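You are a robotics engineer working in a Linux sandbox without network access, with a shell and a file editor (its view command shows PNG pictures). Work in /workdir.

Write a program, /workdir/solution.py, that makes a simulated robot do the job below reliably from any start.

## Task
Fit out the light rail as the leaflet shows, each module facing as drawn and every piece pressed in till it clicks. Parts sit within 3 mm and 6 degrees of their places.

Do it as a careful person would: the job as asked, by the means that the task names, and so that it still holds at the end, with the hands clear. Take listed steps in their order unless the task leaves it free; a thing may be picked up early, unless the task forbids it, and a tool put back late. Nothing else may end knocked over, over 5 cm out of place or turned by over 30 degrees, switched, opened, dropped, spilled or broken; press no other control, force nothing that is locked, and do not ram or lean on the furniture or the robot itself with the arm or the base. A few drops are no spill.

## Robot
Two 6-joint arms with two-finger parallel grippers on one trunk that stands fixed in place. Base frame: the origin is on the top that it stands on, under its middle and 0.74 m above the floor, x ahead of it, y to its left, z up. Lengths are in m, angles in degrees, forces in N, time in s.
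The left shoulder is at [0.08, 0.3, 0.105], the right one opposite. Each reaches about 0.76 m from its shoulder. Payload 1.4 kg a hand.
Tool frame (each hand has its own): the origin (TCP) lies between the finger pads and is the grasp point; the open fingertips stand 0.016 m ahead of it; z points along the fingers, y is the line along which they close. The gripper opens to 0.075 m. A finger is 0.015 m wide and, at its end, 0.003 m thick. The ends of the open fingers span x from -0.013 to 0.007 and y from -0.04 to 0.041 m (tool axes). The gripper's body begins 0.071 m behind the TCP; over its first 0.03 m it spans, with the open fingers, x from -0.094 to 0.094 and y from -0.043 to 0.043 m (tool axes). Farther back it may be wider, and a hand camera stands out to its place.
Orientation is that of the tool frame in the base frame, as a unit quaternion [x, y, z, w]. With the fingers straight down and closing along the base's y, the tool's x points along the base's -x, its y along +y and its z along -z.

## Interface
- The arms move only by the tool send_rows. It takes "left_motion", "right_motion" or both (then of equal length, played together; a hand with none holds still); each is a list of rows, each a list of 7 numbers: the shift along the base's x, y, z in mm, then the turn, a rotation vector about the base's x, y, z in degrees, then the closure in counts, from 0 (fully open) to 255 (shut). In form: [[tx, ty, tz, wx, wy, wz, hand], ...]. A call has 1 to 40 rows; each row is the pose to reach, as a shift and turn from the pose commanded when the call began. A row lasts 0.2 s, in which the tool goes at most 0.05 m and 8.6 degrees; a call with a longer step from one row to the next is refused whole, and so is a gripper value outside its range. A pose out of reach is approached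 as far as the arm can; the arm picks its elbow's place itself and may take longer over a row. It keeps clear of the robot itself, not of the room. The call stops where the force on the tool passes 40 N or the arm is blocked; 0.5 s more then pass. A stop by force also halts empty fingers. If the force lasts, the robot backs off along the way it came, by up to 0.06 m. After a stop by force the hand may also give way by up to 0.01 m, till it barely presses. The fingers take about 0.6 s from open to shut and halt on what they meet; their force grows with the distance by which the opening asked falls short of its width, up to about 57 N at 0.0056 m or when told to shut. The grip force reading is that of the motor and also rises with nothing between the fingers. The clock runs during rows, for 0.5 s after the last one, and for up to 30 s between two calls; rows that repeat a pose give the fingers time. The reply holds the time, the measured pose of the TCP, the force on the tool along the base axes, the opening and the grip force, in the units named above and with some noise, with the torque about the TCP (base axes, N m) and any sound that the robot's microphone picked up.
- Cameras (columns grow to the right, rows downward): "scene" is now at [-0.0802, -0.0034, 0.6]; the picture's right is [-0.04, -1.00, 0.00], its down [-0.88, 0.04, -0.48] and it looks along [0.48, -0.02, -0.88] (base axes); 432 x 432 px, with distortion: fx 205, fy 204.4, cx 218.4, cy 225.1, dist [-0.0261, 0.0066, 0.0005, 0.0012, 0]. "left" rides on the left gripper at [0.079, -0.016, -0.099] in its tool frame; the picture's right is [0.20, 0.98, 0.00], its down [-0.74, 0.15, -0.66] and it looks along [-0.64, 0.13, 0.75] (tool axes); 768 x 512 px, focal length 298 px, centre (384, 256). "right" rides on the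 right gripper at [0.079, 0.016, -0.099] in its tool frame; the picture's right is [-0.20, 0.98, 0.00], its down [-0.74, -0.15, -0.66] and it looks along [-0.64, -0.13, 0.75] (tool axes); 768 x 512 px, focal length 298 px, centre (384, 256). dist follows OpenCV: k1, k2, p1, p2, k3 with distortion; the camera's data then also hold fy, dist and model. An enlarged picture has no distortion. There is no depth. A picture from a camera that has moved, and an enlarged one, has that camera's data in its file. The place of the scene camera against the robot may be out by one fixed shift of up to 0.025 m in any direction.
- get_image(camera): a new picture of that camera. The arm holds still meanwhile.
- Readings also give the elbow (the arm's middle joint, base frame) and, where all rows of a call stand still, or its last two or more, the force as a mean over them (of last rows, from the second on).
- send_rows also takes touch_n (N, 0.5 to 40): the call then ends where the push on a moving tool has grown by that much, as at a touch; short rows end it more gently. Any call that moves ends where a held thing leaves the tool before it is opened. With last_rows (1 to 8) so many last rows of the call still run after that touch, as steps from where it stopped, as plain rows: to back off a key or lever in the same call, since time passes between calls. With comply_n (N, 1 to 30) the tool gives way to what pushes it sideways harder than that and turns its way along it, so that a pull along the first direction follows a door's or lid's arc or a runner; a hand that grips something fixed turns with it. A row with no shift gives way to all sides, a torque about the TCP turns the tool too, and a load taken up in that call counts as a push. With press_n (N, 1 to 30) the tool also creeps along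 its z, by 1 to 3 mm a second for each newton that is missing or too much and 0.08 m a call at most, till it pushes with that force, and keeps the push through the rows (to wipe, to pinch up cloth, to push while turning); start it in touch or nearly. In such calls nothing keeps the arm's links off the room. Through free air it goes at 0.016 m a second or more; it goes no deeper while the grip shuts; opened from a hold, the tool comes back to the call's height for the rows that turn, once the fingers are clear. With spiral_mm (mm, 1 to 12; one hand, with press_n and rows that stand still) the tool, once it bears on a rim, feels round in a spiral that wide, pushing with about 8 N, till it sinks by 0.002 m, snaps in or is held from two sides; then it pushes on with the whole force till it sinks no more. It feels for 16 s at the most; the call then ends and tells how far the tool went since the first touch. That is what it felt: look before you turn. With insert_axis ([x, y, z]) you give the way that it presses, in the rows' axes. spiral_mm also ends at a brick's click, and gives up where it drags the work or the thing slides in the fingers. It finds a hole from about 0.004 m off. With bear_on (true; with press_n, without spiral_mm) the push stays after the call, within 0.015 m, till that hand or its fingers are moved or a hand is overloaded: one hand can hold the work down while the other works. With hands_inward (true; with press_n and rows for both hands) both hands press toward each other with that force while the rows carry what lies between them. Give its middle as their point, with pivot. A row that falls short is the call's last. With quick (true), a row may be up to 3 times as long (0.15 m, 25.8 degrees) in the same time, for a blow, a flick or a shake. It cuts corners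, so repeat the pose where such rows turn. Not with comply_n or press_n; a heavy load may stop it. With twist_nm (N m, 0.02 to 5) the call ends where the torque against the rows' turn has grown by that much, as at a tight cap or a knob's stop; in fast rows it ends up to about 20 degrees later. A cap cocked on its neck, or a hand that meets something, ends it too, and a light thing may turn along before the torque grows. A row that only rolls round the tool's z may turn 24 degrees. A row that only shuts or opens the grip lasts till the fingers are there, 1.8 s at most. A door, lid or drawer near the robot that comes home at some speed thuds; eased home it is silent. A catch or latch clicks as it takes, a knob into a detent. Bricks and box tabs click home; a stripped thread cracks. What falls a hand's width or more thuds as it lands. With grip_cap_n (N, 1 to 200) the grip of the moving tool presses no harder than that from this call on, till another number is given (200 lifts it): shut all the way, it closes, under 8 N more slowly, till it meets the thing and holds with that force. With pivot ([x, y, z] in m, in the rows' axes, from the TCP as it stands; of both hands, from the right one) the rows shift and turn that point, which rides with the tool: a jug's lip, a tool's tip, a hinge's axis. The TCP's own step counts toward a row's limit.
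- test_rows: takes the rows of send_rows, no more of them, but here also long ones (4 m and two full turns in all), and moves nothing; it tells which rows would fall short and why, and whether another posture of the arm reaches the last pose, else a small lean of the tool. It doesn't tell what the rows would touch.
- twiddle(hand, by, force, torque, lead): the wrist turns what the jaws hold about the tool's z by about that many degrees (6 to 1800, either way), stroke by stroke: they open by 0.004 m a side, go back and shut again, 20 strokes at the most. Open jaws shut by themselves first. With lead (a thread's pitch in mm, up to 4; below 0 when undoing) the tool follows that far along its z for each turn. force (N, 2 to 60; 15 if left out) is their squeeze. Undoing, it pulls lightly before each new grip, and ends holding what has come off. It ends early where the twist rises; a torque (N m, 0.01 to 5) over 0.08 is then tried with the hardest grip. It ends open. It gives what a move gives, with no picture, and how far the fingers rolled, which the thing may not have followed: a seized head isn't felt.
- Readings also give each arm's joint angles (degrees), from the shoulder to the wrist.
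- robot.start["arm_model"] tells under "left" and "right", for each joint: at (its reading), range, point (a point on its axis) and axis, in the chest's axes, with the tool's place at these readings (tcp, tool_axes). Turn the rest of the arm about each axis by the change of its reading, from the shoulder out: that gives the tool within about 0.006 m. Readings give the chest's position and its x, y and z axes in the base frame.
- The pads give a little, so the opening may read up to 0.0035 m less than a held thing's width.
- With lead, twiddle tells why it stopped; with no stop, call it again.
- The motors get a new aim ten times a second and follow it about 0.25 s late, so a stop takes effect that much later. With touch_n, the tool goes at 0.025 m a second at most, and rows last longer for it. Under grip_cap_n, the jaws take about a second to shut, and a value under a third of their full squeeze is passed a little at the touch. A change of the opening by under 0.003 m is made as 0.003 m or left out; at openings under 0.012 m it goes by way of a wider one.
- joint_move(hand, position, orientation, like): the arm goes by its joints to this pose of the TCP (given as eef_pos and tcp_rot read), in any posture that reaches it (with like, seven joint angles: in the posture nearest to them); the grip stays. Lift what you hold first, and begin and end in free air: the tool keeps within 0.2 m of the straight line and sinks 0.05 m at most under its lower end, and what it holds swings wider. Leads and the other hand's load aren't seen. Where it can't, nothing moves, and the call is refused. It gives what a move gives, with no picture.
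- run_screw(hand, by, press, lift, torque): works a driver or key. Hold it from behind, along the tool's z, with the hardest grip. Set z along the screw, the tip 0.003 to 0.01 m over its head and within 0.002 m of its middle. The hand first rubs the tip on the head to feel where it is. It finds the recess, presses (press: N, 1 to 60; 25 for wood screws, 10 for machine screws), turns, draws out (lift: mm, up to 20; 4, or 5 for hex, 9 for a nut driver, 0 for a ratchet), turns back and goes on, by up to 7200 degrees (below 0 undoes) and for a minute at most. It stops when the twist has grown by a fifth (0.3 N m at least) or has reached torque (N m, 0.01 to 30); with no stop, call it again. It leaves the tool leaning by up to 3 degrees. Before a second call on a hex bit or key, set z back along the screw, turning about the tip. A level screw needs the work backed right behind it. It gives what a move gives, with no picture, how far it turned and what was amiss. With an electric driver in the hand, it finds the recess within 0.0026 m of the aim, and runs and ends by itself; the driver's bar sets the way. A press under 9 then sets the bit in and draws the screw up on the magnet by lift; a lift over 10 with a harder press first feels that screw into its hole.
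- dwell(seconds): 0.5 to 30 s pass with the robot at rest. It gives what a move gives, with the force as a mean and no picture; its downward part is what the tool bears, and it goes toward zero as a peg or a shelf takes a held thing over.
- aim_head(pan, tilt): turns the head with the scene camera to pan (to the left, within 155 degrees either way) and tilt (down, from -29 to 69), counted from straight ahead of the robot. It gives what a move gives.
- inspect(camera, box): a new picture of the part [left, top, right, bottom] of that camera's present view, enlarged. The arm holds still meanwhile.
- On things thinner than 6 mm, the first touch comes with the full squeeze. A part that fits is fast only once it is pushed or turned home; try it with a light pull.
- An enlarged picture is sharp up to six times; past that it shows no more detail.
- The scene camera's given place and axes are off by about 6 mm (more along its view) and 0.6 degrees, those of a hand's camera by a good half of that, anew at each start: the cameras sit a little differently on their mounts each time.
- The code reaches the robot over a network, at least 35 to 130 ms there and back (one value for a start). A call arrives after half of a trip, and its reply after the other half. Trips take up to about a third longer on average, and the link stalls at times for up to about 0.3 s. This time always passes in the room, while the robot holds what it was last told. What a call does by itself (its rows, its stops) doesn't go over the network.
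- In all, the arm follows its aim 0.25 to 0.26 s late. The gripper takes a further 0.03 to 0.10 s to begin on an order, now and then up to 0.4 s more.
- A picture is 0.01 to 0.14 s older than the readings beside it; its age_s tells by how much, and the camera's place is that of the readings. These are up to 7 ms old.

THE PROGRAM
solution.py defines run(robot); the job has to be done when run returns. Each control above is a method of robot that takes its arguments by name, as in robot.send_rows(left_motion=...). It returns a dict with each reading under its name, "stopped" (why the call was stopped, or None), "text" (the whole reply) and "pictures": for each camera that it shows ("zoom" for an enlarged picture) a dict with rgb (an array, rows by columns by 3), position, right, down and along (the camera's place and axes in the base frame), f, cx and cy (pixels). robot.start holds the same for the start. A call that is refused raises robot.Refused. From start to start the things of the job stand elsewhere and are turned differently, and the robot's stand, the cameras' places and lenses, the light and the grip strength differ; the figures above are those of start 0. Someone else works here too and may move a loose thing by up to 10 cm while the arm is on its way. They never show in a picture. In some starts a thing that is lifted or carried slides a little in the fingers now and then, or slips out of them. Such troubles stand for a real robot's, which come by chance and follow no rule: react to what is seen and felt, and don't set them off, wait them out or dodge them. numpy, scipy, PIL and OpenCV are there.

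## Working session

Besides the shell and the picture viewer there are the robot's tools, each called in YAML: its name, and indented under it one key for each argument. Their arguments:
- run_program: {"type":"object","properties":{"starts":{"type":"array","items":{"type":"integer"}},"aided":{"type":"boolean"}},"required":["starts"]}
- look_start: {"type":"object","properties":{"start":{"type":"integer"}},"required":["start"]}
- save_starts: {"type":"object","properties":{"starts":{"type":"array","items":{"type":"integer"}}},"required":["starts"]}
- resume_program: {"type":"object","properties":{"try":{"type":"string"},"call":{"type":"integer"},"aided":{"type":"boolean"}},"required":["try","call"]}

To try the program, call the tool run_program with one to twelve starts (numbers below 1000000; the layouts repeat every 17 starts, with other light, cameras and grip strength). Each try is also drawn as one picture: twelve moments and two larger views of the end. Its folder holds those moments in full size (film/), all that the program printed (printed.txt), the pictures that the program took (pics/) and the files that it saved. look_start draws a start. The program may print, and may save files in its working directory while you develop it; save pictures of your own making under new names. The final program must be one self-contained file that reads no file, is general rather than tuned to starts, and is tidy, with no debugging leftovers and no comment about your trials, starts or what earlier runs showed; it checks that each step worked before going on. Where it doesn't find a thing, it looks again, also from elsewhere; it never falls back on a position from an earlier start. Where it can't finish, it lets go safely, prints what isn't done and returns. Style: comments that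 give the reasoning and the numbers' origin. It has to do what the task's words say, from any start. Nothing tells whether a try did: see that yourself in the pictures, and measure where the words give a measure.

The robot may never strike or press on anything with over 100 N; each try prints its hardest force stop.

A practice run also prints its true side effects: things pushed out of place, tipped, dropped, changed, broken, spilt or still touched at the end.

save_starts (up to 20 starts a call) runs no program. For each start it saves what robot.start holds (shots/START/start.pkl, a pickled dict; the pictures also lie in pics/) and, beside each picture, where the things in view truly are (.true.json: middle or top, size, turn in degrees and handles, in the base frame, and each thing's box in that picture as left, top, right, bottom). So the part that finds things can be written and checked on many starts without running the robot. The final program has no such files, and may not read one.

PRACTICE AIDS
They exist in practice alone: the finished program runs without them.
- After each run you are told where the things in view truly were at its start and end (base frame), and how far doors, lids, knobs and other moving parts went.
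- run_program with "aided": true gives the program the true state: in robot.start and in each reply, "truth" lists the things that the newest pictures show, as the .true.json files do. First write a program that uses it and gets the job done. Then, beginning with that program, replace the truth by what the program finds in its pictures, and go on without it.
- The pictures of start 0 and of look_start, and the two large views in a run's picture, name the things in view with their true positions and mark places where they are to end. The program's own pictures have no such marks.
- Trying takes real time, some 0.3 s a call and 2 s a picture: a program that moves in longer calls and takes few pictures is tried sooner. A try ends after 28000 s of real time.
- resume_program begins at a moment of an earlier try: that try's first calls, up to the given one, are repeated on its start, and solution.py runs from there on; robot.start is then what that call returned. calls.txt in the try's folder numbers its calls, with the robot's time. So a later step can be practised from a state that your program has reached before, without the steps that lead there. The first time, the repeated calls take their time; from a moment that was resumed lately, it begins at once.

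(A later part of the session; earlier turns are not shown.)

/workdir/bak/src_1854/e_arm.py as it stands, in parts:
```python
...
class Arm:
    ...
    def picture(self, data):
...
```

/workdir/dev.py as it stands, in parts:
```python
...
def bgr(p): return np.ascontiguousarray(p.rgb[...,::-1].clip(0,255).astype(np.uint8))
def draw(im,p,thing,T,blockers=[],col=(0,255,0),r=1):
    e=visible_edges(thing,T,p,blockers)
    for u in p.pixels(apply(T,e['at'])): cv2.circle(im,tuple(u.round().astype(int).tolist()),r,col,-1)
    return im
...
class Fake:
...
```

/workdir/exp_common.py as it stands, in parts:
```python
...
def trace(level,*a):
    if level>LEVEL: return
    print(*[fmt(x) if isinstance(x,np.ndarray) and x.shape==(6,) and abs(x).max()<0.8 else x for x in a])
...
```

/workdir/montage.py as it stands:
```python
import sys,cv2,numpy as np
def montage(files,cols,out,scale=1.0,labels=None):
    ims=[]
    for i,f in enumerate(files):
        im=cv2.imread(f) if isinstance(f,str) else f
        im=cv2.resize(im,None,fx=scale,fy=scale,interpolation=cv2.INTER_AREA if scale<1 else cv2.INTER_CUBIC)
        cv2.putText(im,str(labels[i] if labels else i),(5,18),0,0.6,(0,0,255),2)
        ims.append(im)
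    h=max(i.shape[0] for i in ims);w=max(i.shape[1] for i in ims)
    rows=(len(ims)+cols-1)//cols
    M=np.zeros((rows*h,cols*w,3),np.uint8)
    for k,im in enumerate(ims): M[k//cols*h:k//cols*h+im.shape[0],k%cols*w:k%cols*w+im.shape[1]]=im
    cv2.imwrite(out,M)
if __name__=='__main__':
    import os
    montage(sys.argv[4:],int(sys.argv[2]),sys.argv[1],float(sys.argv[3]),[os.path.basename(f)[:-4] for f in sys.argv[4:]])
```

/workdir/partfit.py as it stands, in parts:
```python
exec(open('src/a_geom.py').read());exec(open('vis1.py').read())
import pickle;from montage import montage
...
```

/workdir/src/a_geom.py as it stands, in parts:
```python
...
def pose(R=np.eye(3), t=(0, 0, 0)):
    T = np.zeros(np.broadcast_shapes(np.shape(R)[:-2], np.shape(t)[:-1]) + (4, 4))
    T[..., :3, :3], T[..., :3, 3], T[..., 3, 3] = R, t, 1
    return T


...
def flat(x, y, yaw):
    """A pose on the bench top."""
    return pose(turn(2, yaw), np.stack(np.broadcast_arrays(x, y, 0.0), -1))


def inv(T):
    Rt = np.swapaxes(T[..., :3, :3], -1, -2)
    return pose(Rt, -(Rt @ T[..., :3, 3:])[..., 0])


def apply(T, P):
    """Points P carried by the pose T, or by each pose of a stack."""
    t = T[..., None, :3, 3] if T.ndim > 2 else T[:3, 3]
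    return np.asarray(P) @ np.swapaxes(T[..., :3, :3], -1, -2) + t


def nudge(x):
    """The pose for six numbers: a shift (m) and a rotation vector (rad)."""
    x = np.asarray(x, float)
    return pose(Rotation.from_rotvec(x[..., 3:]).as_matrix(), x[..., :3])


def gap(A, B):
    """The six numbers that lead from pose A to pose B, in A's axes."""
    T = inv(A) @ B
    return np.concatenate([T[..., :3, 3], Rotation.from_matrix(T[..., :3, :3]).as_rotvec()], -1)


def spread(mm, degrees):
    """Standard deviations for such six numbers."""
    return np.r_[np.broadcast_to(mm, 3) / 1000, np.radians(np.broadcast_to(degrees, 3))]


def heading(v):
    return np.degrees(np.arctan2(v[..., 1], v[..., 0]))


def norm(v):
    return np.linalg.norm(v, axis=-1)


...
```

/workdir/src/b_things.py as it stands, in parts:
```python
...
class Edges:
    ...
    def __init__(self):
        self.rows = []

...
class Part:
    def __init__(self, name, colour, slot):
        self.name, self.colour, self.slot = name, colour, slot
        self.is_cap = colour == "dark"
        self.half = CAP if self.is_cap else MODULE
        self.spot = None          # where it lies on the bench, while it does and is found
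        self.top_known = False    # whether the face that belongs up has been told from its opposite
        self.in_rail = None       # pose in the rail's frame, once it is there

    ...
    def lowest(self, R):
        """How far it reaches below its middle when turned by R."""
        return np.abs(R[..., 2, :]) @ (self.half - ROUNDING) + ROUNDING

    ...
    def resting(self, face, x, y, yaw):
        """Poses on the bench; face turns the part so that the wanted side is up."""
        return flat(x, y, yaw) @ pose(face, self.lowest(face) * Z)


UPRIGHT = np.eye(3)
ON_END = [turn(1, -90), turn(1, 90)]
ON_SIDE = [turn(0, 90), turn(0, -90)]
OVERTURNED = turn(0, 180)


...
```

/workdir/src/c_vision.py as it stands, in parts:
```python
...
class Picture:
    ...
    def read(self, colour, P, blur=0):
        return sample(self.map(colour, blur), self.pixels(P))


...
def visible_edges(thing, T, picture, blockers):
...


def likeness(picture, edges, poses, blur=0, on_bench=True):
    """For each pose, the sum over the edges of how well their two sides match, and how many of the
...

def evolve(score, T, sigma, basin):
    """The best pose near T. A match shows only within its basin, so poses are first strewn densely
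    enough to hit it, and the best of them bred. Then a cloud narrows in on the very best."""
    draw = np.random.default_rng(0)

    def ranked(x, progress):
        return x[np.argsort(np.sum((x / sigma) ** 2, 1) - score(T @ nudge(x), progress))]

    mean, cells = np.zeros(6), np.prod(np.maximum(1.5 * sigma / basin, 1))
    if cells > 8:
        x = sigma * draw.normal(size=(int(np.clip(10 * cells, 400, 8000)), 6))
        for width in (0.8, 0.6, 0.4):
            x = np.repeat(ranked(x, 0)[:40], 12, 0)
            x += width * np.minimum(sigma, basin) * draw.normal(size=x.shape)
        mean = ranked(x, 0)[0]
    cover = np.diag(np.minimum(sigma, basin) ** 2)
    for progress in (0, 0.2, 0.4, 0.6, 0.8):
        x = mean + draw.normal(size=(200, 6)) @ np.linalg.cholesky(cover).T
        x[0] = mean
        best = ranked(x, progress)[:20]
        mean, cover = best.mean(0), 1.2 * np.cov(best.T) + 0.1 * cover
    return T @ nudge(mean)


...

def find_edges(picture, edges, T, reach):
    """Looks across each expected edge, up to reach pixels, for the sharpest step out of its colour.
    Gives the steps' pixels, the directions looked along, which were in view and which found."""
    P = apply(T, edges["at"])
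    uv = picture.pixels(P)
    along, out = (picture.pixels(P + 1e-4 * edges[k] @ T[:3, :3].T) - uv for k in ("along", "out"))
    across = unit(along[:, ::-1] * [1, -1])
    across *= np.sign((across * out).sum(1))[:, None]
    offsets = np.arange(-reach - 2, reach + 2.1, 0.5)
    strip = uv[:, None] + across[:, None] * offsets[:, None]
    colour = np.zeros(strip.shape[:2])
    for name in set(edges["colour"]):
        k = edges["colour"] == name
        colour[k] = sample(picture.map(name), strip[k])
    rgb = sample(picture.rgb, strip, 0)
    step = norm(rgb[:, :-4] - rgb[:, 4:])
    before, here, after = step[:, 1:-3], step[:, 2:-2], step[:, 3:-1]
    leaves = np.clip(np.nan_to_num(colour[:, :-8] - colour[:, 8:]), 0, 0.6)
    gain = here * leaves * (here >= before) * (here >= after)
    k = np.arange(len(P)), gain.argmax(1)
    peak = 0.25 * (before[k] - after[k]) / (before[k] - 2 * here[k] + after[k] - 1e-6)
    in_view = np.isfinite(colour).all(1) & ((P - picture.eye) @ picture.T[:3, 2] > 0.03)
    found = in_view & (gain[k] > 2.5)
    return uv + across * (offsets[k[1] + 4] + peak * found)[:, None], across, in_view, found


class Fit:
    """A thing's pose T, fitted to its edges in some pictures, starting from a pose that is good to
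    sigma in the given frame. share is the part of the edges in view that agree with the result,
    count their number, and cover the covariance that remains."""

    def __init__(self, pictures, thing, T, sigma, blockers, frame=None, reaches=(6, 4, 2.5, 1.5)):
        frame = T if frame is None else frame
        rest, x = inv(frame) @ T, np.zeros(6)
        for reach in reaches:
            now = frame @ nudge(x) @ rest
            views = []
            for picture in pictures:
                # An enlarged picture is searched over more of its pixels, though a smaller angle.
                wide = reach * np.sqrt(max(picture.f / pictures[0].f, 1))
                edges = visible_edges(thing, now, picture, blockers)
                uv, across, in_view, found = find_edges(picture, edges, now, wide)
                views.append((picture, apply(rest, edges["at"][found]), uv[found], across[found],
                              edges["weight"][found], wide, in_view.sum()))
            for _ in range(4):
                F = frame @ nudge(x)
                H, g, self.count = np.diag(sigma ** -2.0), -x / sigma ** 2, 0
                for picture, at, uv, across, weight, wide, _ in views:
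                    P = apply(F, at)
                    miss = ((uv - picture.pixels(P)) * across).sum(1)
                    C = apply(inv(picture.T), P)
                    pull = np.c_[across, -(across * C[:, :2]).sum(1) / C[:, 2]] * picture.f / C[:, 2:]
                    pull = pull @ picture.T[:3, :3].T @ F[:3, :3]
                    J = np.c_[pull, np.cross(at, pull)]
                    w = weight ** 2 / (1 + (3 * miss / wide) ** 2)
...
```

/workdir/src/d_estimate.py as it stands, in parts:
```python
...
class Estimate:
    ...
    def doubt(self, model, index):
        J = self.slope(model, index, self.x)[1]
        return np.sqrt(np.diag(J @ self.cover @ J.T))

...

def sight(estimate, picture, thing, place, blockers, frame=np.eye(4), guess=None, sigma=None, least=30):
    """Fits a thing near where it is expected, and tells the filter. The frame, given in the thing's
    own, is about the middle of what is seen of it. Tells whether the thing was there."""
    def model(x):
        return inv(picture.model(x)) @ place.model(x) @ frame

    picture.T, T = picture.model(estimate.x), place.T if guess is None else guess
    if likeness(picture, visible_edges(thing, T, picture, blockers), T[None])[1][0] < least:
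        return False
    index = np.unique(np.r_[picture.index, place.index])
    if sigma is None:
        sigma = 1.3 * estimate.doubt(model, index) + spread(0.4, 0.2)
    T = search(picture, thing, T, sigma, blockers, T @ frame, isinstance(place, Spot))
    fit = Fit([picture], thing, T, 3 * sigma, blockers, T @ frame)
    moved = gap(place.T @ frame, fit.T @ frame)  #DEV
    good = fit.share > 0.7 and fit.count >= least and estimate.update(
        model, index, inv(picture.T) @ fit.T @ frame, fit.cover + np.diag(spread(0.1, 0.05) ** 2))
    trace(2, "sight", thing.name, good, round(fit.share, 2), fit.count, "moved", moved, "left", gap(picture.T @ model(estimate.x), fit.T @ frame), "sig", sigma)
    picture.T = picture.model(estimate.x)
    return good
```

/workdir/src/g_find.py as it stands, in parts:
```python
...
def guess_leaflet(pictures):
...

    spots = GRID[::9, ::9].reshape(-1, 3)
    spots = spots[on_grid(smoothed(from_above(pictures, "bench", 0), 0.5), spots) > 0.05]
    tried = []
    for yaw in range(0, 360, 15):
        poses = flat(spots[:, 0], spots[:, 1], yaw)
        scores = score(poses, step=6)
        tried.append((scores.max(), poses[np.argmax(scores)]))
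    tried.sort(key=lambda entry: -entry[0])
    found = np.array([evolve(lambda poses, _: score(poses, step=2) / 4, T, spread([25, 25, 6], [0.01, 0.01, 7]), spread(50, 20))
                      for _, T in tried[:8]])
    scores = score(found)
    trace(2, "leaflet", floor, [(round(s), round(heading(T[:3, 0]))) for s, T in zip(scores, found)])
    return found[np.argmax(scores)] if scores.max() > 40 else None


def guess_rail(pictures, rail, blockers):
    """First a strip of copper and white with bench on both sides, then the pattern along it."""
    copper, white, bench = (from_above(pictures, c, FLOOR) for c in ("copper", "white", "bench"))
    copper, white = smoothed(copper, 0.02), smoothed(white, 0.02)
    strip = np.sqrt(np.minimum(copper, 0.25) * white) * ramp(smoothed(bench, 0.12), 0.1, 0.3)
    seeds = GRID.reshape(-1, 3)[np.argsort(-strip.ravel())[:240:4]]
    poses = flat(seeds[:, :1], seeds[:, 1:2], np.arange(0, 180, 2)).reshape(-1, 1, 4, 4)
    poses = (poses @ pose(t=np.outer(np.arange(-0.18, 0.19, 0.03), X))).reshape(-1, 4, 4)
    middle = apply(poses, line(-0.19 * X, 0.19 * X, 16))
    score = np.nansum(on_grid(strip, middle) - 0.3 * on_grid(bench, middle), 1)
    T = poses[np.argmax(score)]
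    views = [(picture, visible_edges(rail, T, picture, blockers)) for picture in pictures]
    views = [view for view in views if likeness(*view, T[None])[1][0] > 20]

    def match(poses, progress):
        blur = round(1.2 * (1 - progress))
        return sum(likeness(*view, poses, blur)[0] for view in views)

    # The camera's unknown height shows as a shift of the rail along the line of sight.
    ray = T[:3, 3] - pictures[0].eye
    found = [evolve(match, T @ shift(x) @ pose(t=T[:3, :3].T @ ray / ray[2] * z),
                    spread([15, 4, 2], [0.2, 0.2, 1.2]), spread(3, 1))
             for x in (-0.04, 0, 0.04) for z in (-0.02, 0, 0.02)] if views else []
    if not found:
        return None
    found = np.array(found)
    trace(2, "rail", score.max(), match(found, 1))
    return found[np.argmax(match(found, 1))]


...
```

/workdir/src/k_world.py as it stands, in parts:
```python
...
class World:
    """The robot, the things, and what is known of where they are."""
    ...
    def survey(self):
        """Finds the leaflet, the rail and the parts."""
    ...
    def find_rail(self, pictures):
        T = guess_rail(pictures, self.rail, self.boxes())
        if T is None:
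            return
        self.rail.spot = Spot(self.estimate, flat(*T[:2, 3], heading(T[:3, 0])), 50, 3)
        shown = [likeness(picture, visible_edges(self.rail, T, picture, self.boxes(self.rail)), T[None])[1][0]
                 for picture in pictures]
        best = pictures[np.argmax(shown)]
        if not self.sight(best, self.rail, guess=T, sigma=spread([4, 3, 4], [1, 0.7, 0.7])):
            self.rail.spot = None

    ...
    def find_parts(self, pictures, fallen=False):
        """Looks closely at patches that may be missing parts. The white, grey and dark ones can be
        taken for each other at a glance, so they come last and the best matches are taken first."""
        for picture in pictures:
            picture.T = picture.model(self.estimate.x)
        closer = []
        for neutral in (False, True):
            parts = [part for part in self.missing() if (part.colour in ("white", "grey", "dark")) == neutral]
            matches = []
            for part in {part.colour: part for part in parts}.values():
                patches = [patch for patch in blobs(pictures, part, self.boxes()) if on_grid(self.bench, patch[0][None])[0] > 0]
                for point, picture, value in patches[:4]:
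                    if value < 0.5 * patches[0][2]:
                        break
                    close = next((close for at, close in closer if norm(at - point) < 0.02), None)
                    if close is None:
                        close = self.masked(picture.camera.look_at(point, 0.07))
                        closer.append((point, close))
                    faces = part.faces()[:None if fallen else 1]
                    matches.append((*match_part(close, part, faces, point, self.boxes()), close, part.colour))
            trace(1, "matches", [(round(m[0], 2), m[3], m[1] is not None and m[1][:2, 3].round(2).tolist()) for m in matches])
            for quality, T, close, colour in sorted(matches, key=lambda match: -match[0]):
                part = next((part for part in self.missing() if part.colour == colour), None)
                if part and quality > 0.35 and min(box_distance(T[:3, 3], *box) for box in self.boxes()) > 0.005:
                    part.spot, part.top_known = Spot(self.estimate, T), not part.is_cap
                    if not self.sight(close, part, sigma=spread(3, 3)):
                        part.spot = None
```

View /workdir/runs/021_start17/film.png

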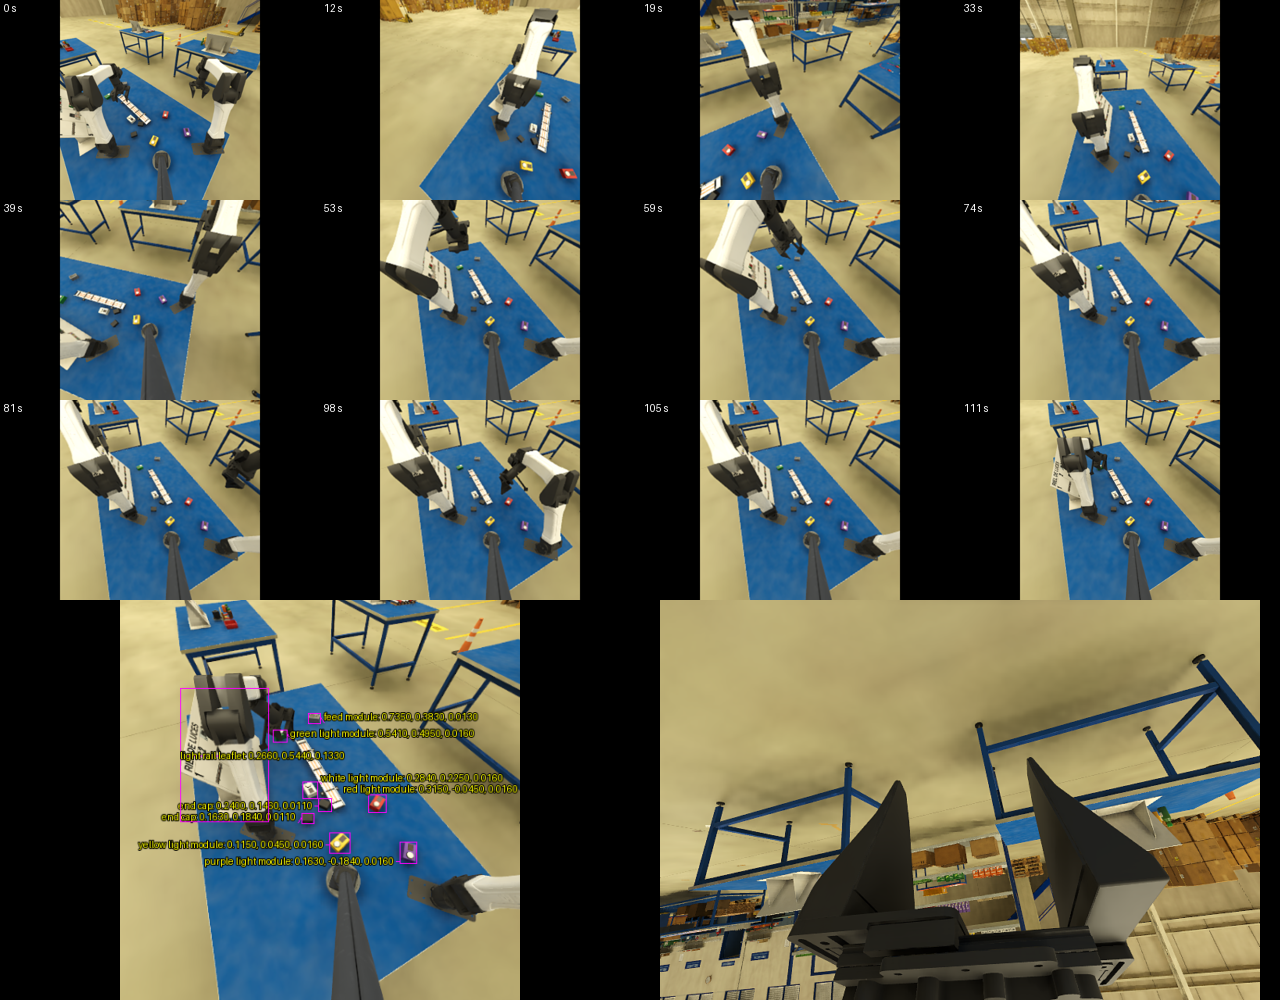

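```bash
cd /workdir; cat runs/021_start17/printed.txt; cat runs/021_start17/calls.txt | cut -c1-150 | head -90; python - <<'E'
import pickle
t=pickle.load(open('truths.pkl','rb'))
print(type(t))
for x in t[0]: print(x)
E
```

```text
matches [(np.float64(0.85), 'green', [0.52, 0.5]), (np.float64(0.79), 'red', [0.31, -0.04]), (np.float64(0.81), 'yellow', [0.11, 0.05]), (np.float64(0.85), 'purple', [0.17, -0.18])]
matches [(np.float64(0.51), 'grey', [0.72, 0.38]), (np.float64(0.16), 'grey', [0.18, 0.19]), (np.float64(0.23), 'grey', [0.14, 0.18]), (np.float64(0.31), 'grey', [0.27, 0.22]), (np.float64(0.68), 'white', [0.28, 0.22]), (np.float64(0.31), 'white', [0.72, 0.38]), (np.float64(0.7), 'dark', [0.16, 0.18]), (np.float64(0.7), 'dark', [0.16, 0.18]), (np.float64(0.62), 'dark', [0.24, 0.14]), (np.float64(0.35), 'dark', [0.72, 0.37])]
calibrate left rail [  0.  -8.  68.  85.   0. -75.] True [-0.25 -0.51 -0.72  0.4  -0.39 -1.65]
calibrate left rail [-10.  -8.  68.  85.   0. 105.] True [-0.19 -0.51 -0.43 -0.06 -0.07 -1.66]
calibrate left leaflet [  50.   -8.   68.   85.    0. -105.] True [ 0.51 -1.19 -0.45  0.51  0.05 -2.95]
calibrate left leaflet [60. -8. 68. 85.  0. 15.] False [ 0.51 -1.19 -0.45  0.51  0.05 -2.95]
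calibrate right rail [70. -8. 68. 85.  0. 60.] False [0.00 0.00 0.00 | 0.00 0.00 0.00]
calibrate right rail [  60.   -8.   68.   85.    0. -105.] False [0.00 0.00 0.00 | 0.00 0.00 0.00]
arrow {}
arrow {180: np.float32(0.0)}
fee (-5 14 -1); gre (-5 12 -1); red (-2 12 -0); whi (-2 12 -0); yel (-1 12 -1); pur (-1 12 -1); fir (-1 13 -1); sec (-1 12 71); 
rail [397.36 247.59] 44 real 72
1 2.0 s aim_head
2 2.0 s inspect
3 3.7 s aim_head
4 3.7 s inspect
5 5.1 s aim_head
6 5.1 s inspect
7 6.5 s aim_head
8 6.5 s inspect
9 8.2 s aim_head
10 8.2 s inspect
11 12.5 s send_rows
12 16.4 s send_rows
13 19.2 s aim_head
14 19.2 s inspect
15 20.9 s aim_head
16 21.1 s inspect
17 22.4 s aim_head
18 22.4 s inspect
19 23.8 s aim_head
20 23.9 s inspect
21 25.5 s aim_head
22 25.6 s inspect
23 33.4 s aim_head
24 33.6 s inspect
25 35.5 s aim_head
26 35.5 s inspect
27 37.0 s aim_head
28 37.1 s inspect
29 38.9 s aim_head
30 39.0 s inspect
31 41.1 s aim_head
32 41.1 s inspect
33 42.7 s aim_head
34 42.7 s inspect
35 44.0 s aim_head
36 44.1 s inspect
37 45.5 s aim_head
38 45.6 s inspect
39 47.6 s aim_head
40 47.6 s inspect
41 53.0 s send_rows
42 53.0 s get_image
43 58.7 s send_rows
44 61.0 s send_rows
45 61.1 s get_image
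46 66.6 s send_rows
47 68.6 s send_rows
48 68.6 s get_image
49 74.2 s send_rows
50 74.3 s get_image
51 76.2 s send_rows
52 81.2 s send_rows
53 83.6 s send_rows
54 83.6 s get_image
55 89.3 s send_rows
56 91.7 s send_rows
57 91.8 s get_image
58 97.6 s send_rows
59 99.1 s send_rows
60 99.2 s get_image
61 104.8 s send_rows
62 106.9 s send_rows
63 110.4 s send_rows
64 110.4 s get_image
65 110.9 s inspect
<class 'dict'>
{'name': 'feed module', 'centre': [0.735, 0.383, 0.013], 'size': [0.058, 0.04, 0.026], 'yaw': 100.0, 'tilt': 0, 'foot_top_z': [0.0, 0.026]}
{'name': 'green light module', 'centre': [0.541, 0.495, 0.016], 'size': [0.058, 0.04, 0.032], 'yaw': -39.0, 'tilt': 0, 'foot_top_z': [0.0, 0.033]}
{'name': 'red light module', 'centre': [0.315, -0.045, 0.016], 'size': [0.058, 0.04, 0.032], 'yaw': 165.0, 'tilt': 0, 'foot_top_z': [0.0, 0.033]}
{'name': 'white light module', 'centre': [0.284, 0.225, 0.016], 'size': [0.058, 0.04, 0.032], 'yaw': 48.0, 'tilt': 0, 'foot_top_z': [0.0, 0.033]}
{'name': 'yellow light module', 'centre': [0.115, 0.045, 0.016], 'size': [0.058, 0.04, 0.032], 'yaw': 155.0, 'tilt': 0, 'foot_top_z': [0.0, 0.033]}
{'name': 'purple light module', 'centre': [0.163, -0.184, 0.016], 'size': [0.058, 0.04, 0.032], 'yaw': -179.0, 'tilt': 0, 'foot_top_z': [0.0, 0.033]}
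{'name': 'end cap', 'centre': [0.24, 0.146, 0.011], 'size': [0.022, 0.04, 0.031], 'yaw': 100.0, 'tilt': 90, 'foot_top_z': [0.0, 0.022]}
{'name': 'end cap', 'centre': [0.163, 0.184, 0.011], 'size': [0.022, 0.04, 0.031], 'yaw': 19.0, 'tilt': 90, 'foot_top_z': [0.0, 0.022]}
{'name': 'light rail leaflet', 'centre': [0.266, 0.544, 0.133], 'size': [0.42, 0.193, 0.265], 'yaw': 36.0, 'tilt': 0, 'foot_top_z': [0.0, 0.265]}
```

```bash
cd /workdir; export OMP_NUM_THREADS=1 OPENBLAS_NUM_THREADS=1; cp -r src bak/src_1905; cat > t.py <<'E'
exec(open('/workdir/dev.py').read())
LEVEL=2
w=World(Fake('runs/021_start17'))
log=[]
old=World.sight
def s(self,picture,thing,**o):
    T0=o.get('guess',thing.spot.T)
    r=old(self,picture,thing,**o)
    if getattr(thing,'is_cap',0) or thing.name=='rail':
        im=bgr(picture);draw(im,picture,thing,thing.spot.T);log.append(im)
    return r
World.sight=s
try: w.survey()
except Diverged as e: print(e)
fs=[]
for i,im in enumerate(log): cv2.imwrite(f'/tmp/l{i}.png',im);fs.append(f'/tmp/l{i}.png')
os.system('python montage.py v/c5a.png 3 0.55 '+' '.join(fs))
E
python t.py
```

```text
leaflet 0.6685094 [(385, 33), (320, 39), (290, -124), (289, -128), (388, 32), (292, -123), (237, -165), (204, 87)]
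rail 2.60496 [155.74 284.27 344.16 147.54 300.76 344.59 100.19 154.03 186.16]
sight rail True 0.74 370 moved [0.04 0.04 20.76 | -1.15 -0.08 -0.03] left [-0.15 -0.14 0.19 | -0.84 0.03 -0.01] sig [4.00 3.00 4.00 | 1.00 0.70 0.70]
sight leaflet True 0.95 71 moved [-27.40 -23.69 9.69 | -0.73 -2.87 1.20] left [-7.53 -11.12 7.48 | 0.16 -0.67 -1.02] sig [36.79 32.80 17.67 | 0.54 2.69 4.81]
matches [(np.float64(0.85), 'green', [0.52, 0.5]), (np.float64(0.79), 'red', [0.31, -0.04]), (np.float64(0.81), 'yellow', [0.11, 0.05]), (np.float64(0.85), 'purple', [0.17, -0.18])]
sight green module True 0.98 133 moved [1.13 5.80 -5.62 | 0.39 1.87 -2.37] left [1.13 4.40 -3.77 | 0.37 1.64 1.46] sig [3.00 3.00 3.00 | 3.00 3.00 3.00]
sight purple module True 0.99 135 moved [-6.67 4.05 -6.55 | -1.62 1.10 0.39] left [-1.84 1.00 -3.91 | -1.49 0.94 0.33] sig [3.00 3.00 3.00 | 3.00 3.00 3.00]
sight yellow module True 1.0 136 moved [-1.32 1.77 -2.21 | -1.08 -0.77 -0.65] left [-0.10 -0.17 -0.52 | -0.85 -0.66 0.07] sig [3.00 3.00 3.00 | 3.00 3.00 3.00]
sight red module True 0.99 135 moved [-0.08 5.75 -1.11 | -1.23 -0.15 -0.66] left [-0.46 -0.17 -0.71 | -1.09 -0.11 0.02] sig [3.00 3.00 3.00 | 3.00 3.00 3.00]
matches [(np.float64(0.51), 'grey', [0.72, 0.38]), (np.float64(0.16), 'grey', [0.18, 0.19]), (np.float64(0.23), 'grey', [0.14, 0.18]), (np.float64(0.31), 'grey', [0.27, 0.22]), (np.float64(0.68), 'white', [0.28, 0.22]), (np.float64(0.31), 'white', [0.72, 0.38]), (np.float64(0.7), 'dark', [0.16, 0.18]), (np.float64(0.7), 'dark', [0.16, 0.18]), (np.float64(0.62), 'dark', [0.24, 0.14]), (np.float64(0.35), 'dark', [0.72, 0.37])]
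sight first end cap True 0.93 50 moved [-0.47 0.07 -0.10 | 11.82 3.06 -2.34] left [-0.24 0.00 -0.14 | 0.57 2.81 -2.56] sig [3.00 3.00 3.00 | 3.00 3.00 3.00]
sight white module True 1.0 122 moved [-0.51 -0.14 -0.56 | 1.05 -0.22 0.60] left [0.45 -0.11 -0.67 | 0.97 -0.23 0.08] sig [3.00 3.00 3.00 | 3.00 3.00 3.00]
sight second end cap True 0.82 41 moved [-0.74 -1.34 -0.06 | -6.67 -0.24 -0.19] left [-0.70 0.19 -0.33 | -0.01 -0.23 -0.20] sig [3.00 3.00 3.00 | 3.00 3.00 3.00]
sight feed module True 0.98 139 moved [-0.50 -4.10 -3.64 | 0.31 -1.32 0.15] left [0.80 -3.20 -2.37 | 0.25 -1.17 0.67] sig [3.00 3.00 3.00 | 3.00 3.00 3.00]
sight rail True 0.96 477 moved [7.19 2.01 -6.55 | 0.01 1.04 1.87] left [0.01 -0.06 -0.06 | -0.13 0.02 -0.01] sig [29.18 29.10 13.92 | 3.33 3.35 3.91]
calibrate left rail [  0.  -8.  68.  85.   0. -75.] True [-0.25 -0.51 -0.72  0.4  -0.39 -1.65]
sight rail True 0.86 429 moved [-3.73 -2.60 1.13 | 0.77 0.59 -0.41] left [0.01 0.14 0.09 | 0.80 0.07 0.00] sig [8.85 8.65 4.80 | 1.14 1.02 0.82]
calibrate left rail [-10.  -8.  68.  85.   0. 105.] True [-0.19 -0.51 -0.43 -0.06 -0.07 -1.66]
sight leaflet True 0.94 77 moved [13.85 2.48 0.68 | -1.07 0.45 0.48] left [2.97 -0.40 1.05 | -0.11 0.66 0.23] sig [6.22 6.15 4.29 | 0.68 0.89 0.78]
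calibrate left leaflet [  50.   -8.   68.   85.    0. -105.] True [ 0.51 -1.19 -0.45  0.51  0.05 -2.95]
calibrate left leaflet [60. -8. 68. 85.  0. 15.] False [ 0.51 -1.19 -0.45  0.51  0.05 -2.95]
sight rail False 0.51 256 moved [8.35 35.33 55.98 | 5.00 -1.46 3.79] left [8.35 35.33 55.98 | 5.00 -1.46 3.79] sig [26.92 33.22 29.73 | 3.34 3.35 3.91]
calibrate right rail [70. -8. 68. 85.  0. 60.] False [0.00 0.00 0.00 | 0.00 0.00 0.00]
sight rail False 0.53 265 moved [6.71 16.03 63.12 | 0.27 -0.37 0.48] left [6.71 16.03 63.12 | 0.27 -0.37 0.48] sig [27.62 32.77 30.18 | 3.35 3.39 3.94]
calibrate right rail [  60.   -8.   68.   85.    0. -105.] False [0.00 0.00 0.00 | 0.00 0.00 0.00]
sight rail False 0.58 128 moved [11.03 5.55 1.25 | -0.70 -7.14 1.19] left [11.03 5.55 1.25 | -0.70 -7.14 1.19] sig [16.45 13.95 14.01 | 2.90 4.63 2.98]
arrow {}
sight rail True 0.86 152 moved [-0.11 -4.99 6.72 | 0.55 -0.82 -0.45] left [-0.02 0.18 0.23 | 0.31 -0.02 0.03] sig [5.26 5.13 5.23 | 0.89 1.05 0.84]
arrow {180: np.float32(0.0)}
```

View /workdir/v/c5a.png

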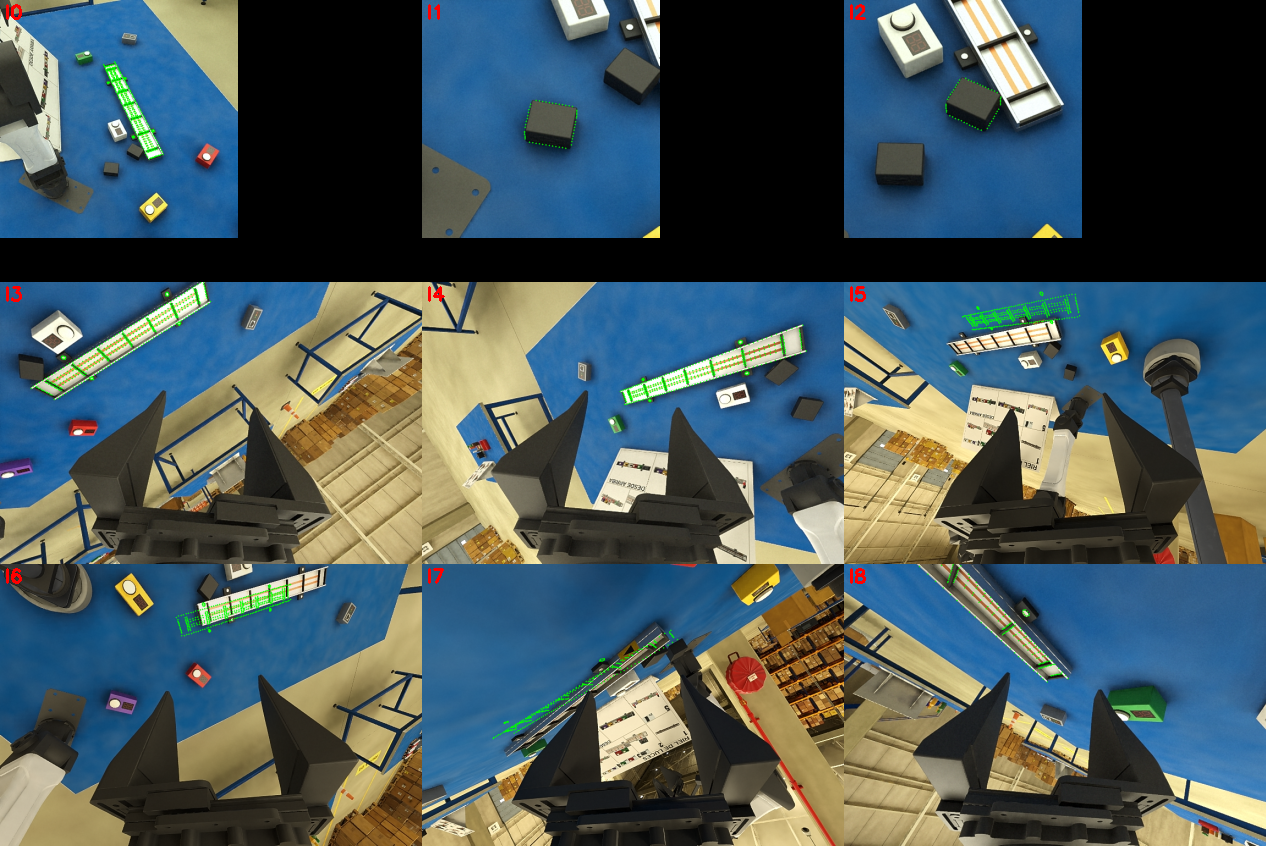

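```bash
cd /workdir; export OMP_NUM_THREADS=1 OPENBLAS_NUM_THREADS=1; python - <<'E'
import re
def sub(f,a,b,n=1):
    s=open(f).read()
    assert s.count(a)>=1,(f,a)
    if n==1: assert s.count(a)==1,(f,a,s.count(a))
    open(f,'w').write(s.replace(a,b))
sub('src/a_geom.py','''def heading(v):''','''def variance(mm, degrees):
    return np.diag(spread(mm, degrees) ** 2)


def heading(v):''')
s=open('src/c_vision.py').read()
a=s.index('def evolve');b=s.index('def find_edges')
s=s[:a]+'''def evolve(score, T, cover, basin):
    """The best pose near T, given its covariance. A match shows only within its basin, so poses are
    first strewn densely enough to hit it, and the best of them bred. Then a cloud narrows in."""
    draw, firmness = np.random.default_rng(0), np.linalg.inv(cover)

    def ranked(x, progress):
        return x[np.argsort((x @ firmness * x).sum(1) - score(T @ nudge(x), progress))]

    def cloud(cover, n):
        return draw.normal(size=(n, 6)) @ np.linalg.cholesky(cover).T

    mean, narrow = np.zeros(6), np.linalg.inv(firmness + np.linalg.inv(basin))
    cells = np.sqrt(np.linalg.det(cover) / np.linalg.det(narrow))
    if cells > 8:
        x = cloud(cover, int(np.clip(30 * cells, 400, 8000)))
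        for width in (0.8, 0.6, 0.4):
            x = np.repeat(ranked(x, 0)[:40], 12, 0) + width * cloud(narrow, 480)
        mean = ranked(x, 0)[0]
    for progress in (0, 0.2, 0.4, 0.6, 0.8):
        best = ranked(np.vstack([mean, mean + cloud(narrow, 200)]), progress)[:20]
        mean, narrow = best.mean(0), 1.2 * np.cov(best.T) + 0.1 * narrow
    return T @ nudge(mean)


def search(picture, thing, T, cover, blockers, frame=None, on_bench=True):
    """Coarse fit by colours. The covariance is that of the given frame, else of T."""
    frame = T if frame is None else frame
    edges, rest = visible_edges(thing, T, picture, blockers), inv(frame) @ T
    if not len(edges["at"]):
        return T
    size = np.median(norm(apply(rest, edges["at"])))
    widest = min(cover[:3, :3].max() ** 0.5 / 2, 0.002) * picture.f / norm(frame[:3, 3] - picture.eye)

    def score(frames, progress):
        blur = round(widest * (1 - progress) ** 2)
        return np.concatenate([likeness(picture, edges, some @ rest, blur, on_bench)[0]
                               for some in np.array_split(frames, 1 + len(frames) // 1000)])

    return evolve(score, frame, cover, variance(3, np.degrees(0.003 / size))) @ rest


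'''+s[b:]
s=s.replace('''starting from a pose that is good to
    sigma in the given frame. share''','''starting from a pose with this
    covariance in the given frame. share''')
s=s.replace("def __init__(self, pictures, thing, T, sigma, blockers,","def __init__(self, pictures, thing, T, cover, blockers,")
s=s.replace("H, g, self.count = np.diag(sigma ** -2.0), -x / sigma ** 2, 0","H = np.linalg.inv(cover)\n                g, self.count = -H @ x, 0")
open('src/c_vision.py','w').write(s)
f='src/d_estimate.py'
sub(f,"return np.sqrt(np.diag(J @ self.cover @ J.T))","return J @ self.cover @ J.T")
sub(f,"guess=None, sigma=None","guess=None, cover=None")
sub(f,'''    if sigma is None:
        sigma = 1.3 * estimate.doubt(model, index) + spread(0.4, 0.2)
    T = search(picture, thing, T, sigma, blockers, T @ frame, isinstance(place, Spot))
    fit = Fit([picture], thing, T, 3 * sigma, blockers, T @ frame)''','''    if cover is None:
        cover = 2 * estimate.doubt(model, index) + variance(0.7, 0.3)
    T = search(picture, thing, T, cover, blockers, T @ frame, isinstance(place, Spot))
    fit = Fit([picture], thing, T, 9 * np.diag(np.diag(cover)), blockers, T @ frame)''')
sub(f,"np.diag(spread(0.1, 0.05) ** 2)","variance(0.1, 0.05)")
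sub(f,'"sig", sigma','"sig", np.sqrt(np.diag(cover))')
f='src/g_find.py'
sub(f,"spread([25, 25, 6], [0.01, 0.01, 7]), spread(50, 20))","variance([25, 25, 6], [0.01, 0.01, 7]), variance(60, 25))")
sub(f,"spread([15, 4, 2], [0.2, 0.2, 1.2]), spread(3, 1))","variance([15, 4, 2], [0.2, 0.2, 1.2]), variance(3, 1))")
s=open(f).read()
a=s.index('    tried.sort(key=lambda entry: -entry[0])\n    best = 0, None')
s=s[:a]+'''    results = []
    for _ in range(4 + len(faces)):
        _, T, face = max(tried, key=lambda entry: entry[0])
        tried = [entry for entry in tried if norm(gap(entry[1], T)[3:]) > np.radians(35)] or tried
        cover = variance(abs(face.T @ [3, 3, 1]), abs(face.T @ [0.3, 0.3, 8]))
        fit = Fit([picture], part, search(picture, part, T, cover, blockers), cover, blockers)
        total, count = likeness(picture, visible_edges(part, fit.T, picture, blockers), fit.T[None])
        results.append((fit.share * total[0] / (count[0] + 15), part.laid_flat(fit.T)))
    trace(2, "match", part.name, [(round(float(v), 2), round(heading(T[:3, 1]))) for v, T in results])
    return max(results, key=lambda result: result[0])
'''
open(f,'w').write(s)
sub('src/b_things.py','''        return flat(x, y, yaw) @ pose(face, self.lowest(face) * Z)
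''','''        return flat(x, y, yaw) @ pose(face, self.lowest(face) * Z)

    def laid_flat(self, T):
        """The resting pose that is nearest to this one."""
        face = max((UPRIGHT, *ON_END, *ON_SIDE, OVERTURNED), key=lambda face: face[2] @ T[2, :3])
        R = T[:3, :3] @ face.T
        return self.resting(face, *T[:2, 3], heading(R[:, 0] + np.cross(R[:, 1], Z)))
''')
f='src/k_world.py'
sub(f,"sigma=spread([4, 3, 4], [1, 0.7, 0.7])","cover=variance([4, 3, 4], [1, 0.7, 0.7])")
sub(f,"sigma=spread(3, 3)","cover=variance(3, 3)")
sub(f,"quality > 0.35","quality > 0.3")
E
python t.py | cut -c1-220
```

```text
leaflet 0.6685094 [(385, 33), (322, 39), (291, -124), (290, -128), (387, 32), (285, -122), (232, -164), (205, 87)]
rail 2.60496 [149.45 294.67 344.81 148.86 305.65 343.99 100.55 153.01 185.75]
sight rail True 0.74 369 moved [-0.23 0.23 20.56 | -1.16 -0.10 -0.08] left [-0.10 -0.16 0.12 | -0.85 0.02 -0.01] sig [4.00 3.00 4.00 | 1.00 0.70 0.70]
sight leaflet True 0.96 69 moved [-28.68 -25.87 10.97 | -0.68 -3.01 1.17] left [-8.88 -13.02 8.78 | 0.21 -0.76 -1.17] sig [39.60 35.25 18.80 | 0.48 2.73 5.03]
match green module [(0.67, 50), (0.36, -130), (0.05, -98), (0.65, 50), (0.05, -162)]
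match red module [(0.65, -105), (0.3, 76), (0.06, 141), (0.03, -37), (0.02, 178)]
match yellow module [(0.76, -116), (0.38, 64), (0.02, 126), (0.05, -72), (0.03, 21)]
match purple module [(0.78, -90), (0.33, 90), (0.04, -160), (0.06, -35), (0.06, 30)]
matches [(np.float64(0.67), 'green', [0.52, 0.5]), (np.float64(0.65), 'red', [0.31, -0.04]), (np.float64(0.76), 'yellow', [0.11, 0.05]), (np.float64(0.78), 'purple', [0.17, -0.18])]
sight purple module True 0.99 135 moved [-2.73 1.28 -6.05 | -1.75 1.06 0.28] left [-1.76 0.95 -3.74 | -1.59 0.91 0.33] sig [3.00 3.00 3.00 | 3.00 3.00 3.00]
sight yellow module True 1.0 136 moved [1.24 3.30 -1.67 | -1.06 -0.85 -0.22] left [-0.01 -0.12 -0.27 | -0.84 -0.71 0.09] sig [3.00 3.00 3.00 | 3.00 3.00 3.00]
sight green module True 0.98 133 moved [8.19 -1.28 -6.64 | 0.33 1.84 1.15] left [1.38 5.16 -4.45 | 0.33 1.63 1.46] sig [3.00 3.00 3.00 | 3.00 3.00 3.00]
sight red module True 0.99 135 moved [0.52 5.86 -1.06 | -1.22 -0.15 -0.48] left [-0.43 -0.16 -0.67 | -1.08 -0.10 0.02] sig [3.00 3.00 3.00 | 3.00 3.00 3.00]
match feed module [(0.49, -171), (0.34, 9), (0.03, -110), (0.04, -16), (0.04, 152)]
match feed module [(0.01, 112), (0.01, -69), (0.0, 144), (0.0, -29), (0.0, -165)]
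match feed module [(0.04, -71), (0.04, 109), (0.02, -165), (0.02, 18), (0.0, -34)]
match feed module [(0.1, -43), (0.07, 137), (0.04, -133), (0.04, 47), (0.02, -6)]
match white module [(0.66, 137), (0.3, -43), (0.04, 47), (0.03, -114), (0.02, 175)]
match white module [(0.11, 10), (0.1, -170), (0.02, -99), (0.02, 81), (0.02, 152)]
match second end cap [(0.56, 108), (0.05, -134), (0.06, 171), (0.06, 171), (0.06, 171)]
match second end cap [(0.55, 108), (0.11, -179), (0.06, -142), (0.06, -142), (0.06, -142)]
match second end cap [(0.51, -99), (0.5, 81), (0.22, 172), (0.05, 118), (0.05, 118)]
match second end cap [(0.14, 97), (0.14, -83), (0.06, -159), (0.07, 116), (0.07, 116)]
matches [(np.float64(0.49), 'grey', [0.72, 0.38]), (np.float64(0.01), 'grey', [0.17, 0.19]), (np.float64(0.04), 'grey', [0.14, 0.18]), (np.float64(0.1), 'grey', [0.28, 0.22]), (np.float64(0.66), 'white', [0.28, 0.22]), (
sight white module True 1.0 122 moved [0.50 -0.14 -0.60 | 1.08 -0.23 0.11] left [0.48 -0.12 -0.71 | 0.99 -0.24 0.09] sig [3.00 3.00 3.00 | 3.00 3.00 3.00]
sight first end cap True 0.93 50 moved [-0.31 -0.08 -0.38 | 0.87 3.35 -2.89] left [-0.02 0.04 -0.04 | 0.81 3.33 -2.82] sig [3.00 3.00 3.00 | 3.00 3.00 3.00]
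sight second end cap True 0.82 41 moved [-0.23 1.31 0.20 | 0.02 0.02 0.30] left [-0.21 -0.05 0.10 | 0.08 0.02 0.30] sig [3.00 3.00 3.00 | 3.00 3.00 3.00]
sight feed module True 0.98 139 moved [-1.35 -3.52 -3.45 | 0.31 -1.30 0.57] left [0.77 -3.04 -2.24 | 0.24 -1.14 0.66] sig [3.00 3.00 3.00 | 3.00 3.00 3.00]
sight rail True 0.96 477 moved [7.17 2.43 -6.54 | 0.00 1.04 1.90] left [0.01 -0.06 -0.06 | -0.14 0.02 -0.01] sig [31.32 31.23 14.74 | 3.42 3.44 4.05]
calibrate left rail [  0.  -8.  68.  85.   0. -75.] True [-0.26 -0.5  -0.72  0.39 -0.41 -1.66]
sight rail True 0.86 429 moved [-3.74 -2.59 1.10 | 0.72 0.59 -0.41] left [0.01 0.13 0.09 | 0.75 0.07 0.00] sig [9.22 9.00 4.84 | 1.07 0.94 0.74]
calibrate left rail [-10.  -8.  68.  85.   0. 105.] True [-0.19 -0.5  -0.44 -0.05 -0.08 -1.68]
sight leaflet True 0.94 77 moved [13.61 2.14 0.81 | -1.09 0.46 0.47] left [2.78 -0.49 1.29 | -0.13 0.66 0.23] sig [6.36 6.29 4.29 | 0.60 0.81 0.70]
calibrate left leaflet [  60.   -8.   68.   85.    0. -105.] True [ 0.51 -1.16 -0.46  0.49  0.04 -2.97]
calibrate left leaflet [60. -8. 68. 85.  0. 15.] False [ 0.51 -1.16 -0.46  0.49  0.04 -2.97]
sight rail True 0.98 488 moved [39.29 30.28 70.39 | 2.70 -7.15 1.12] left [1.07 0.51 -1.06 | 0.10 -0.20 -0.09] sig [28.86 35.71 31.92 | 3.43 3.44 4.05]
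calibrate right rail [70. -8. 68. 85.  0. 60.] True [-0.5   1.68  1.44  4.12  0.07 -1.06]
sight rail True 0.98 490 moved [0.33 -3.23 -1.23 | -0.51 0.43 -0.36] left [-0.52 -0.00 0.68 | -0.24 0.13 -0.02] sig [9.44 10.98 8.70 | 0.99 1.04 0.68]
calibrate right rail [  60.   -8.   68.   85.    0. -105.] True [-0.48  1.39  1.56  4.04  0.25 -0.82]
call 59 get_image
```

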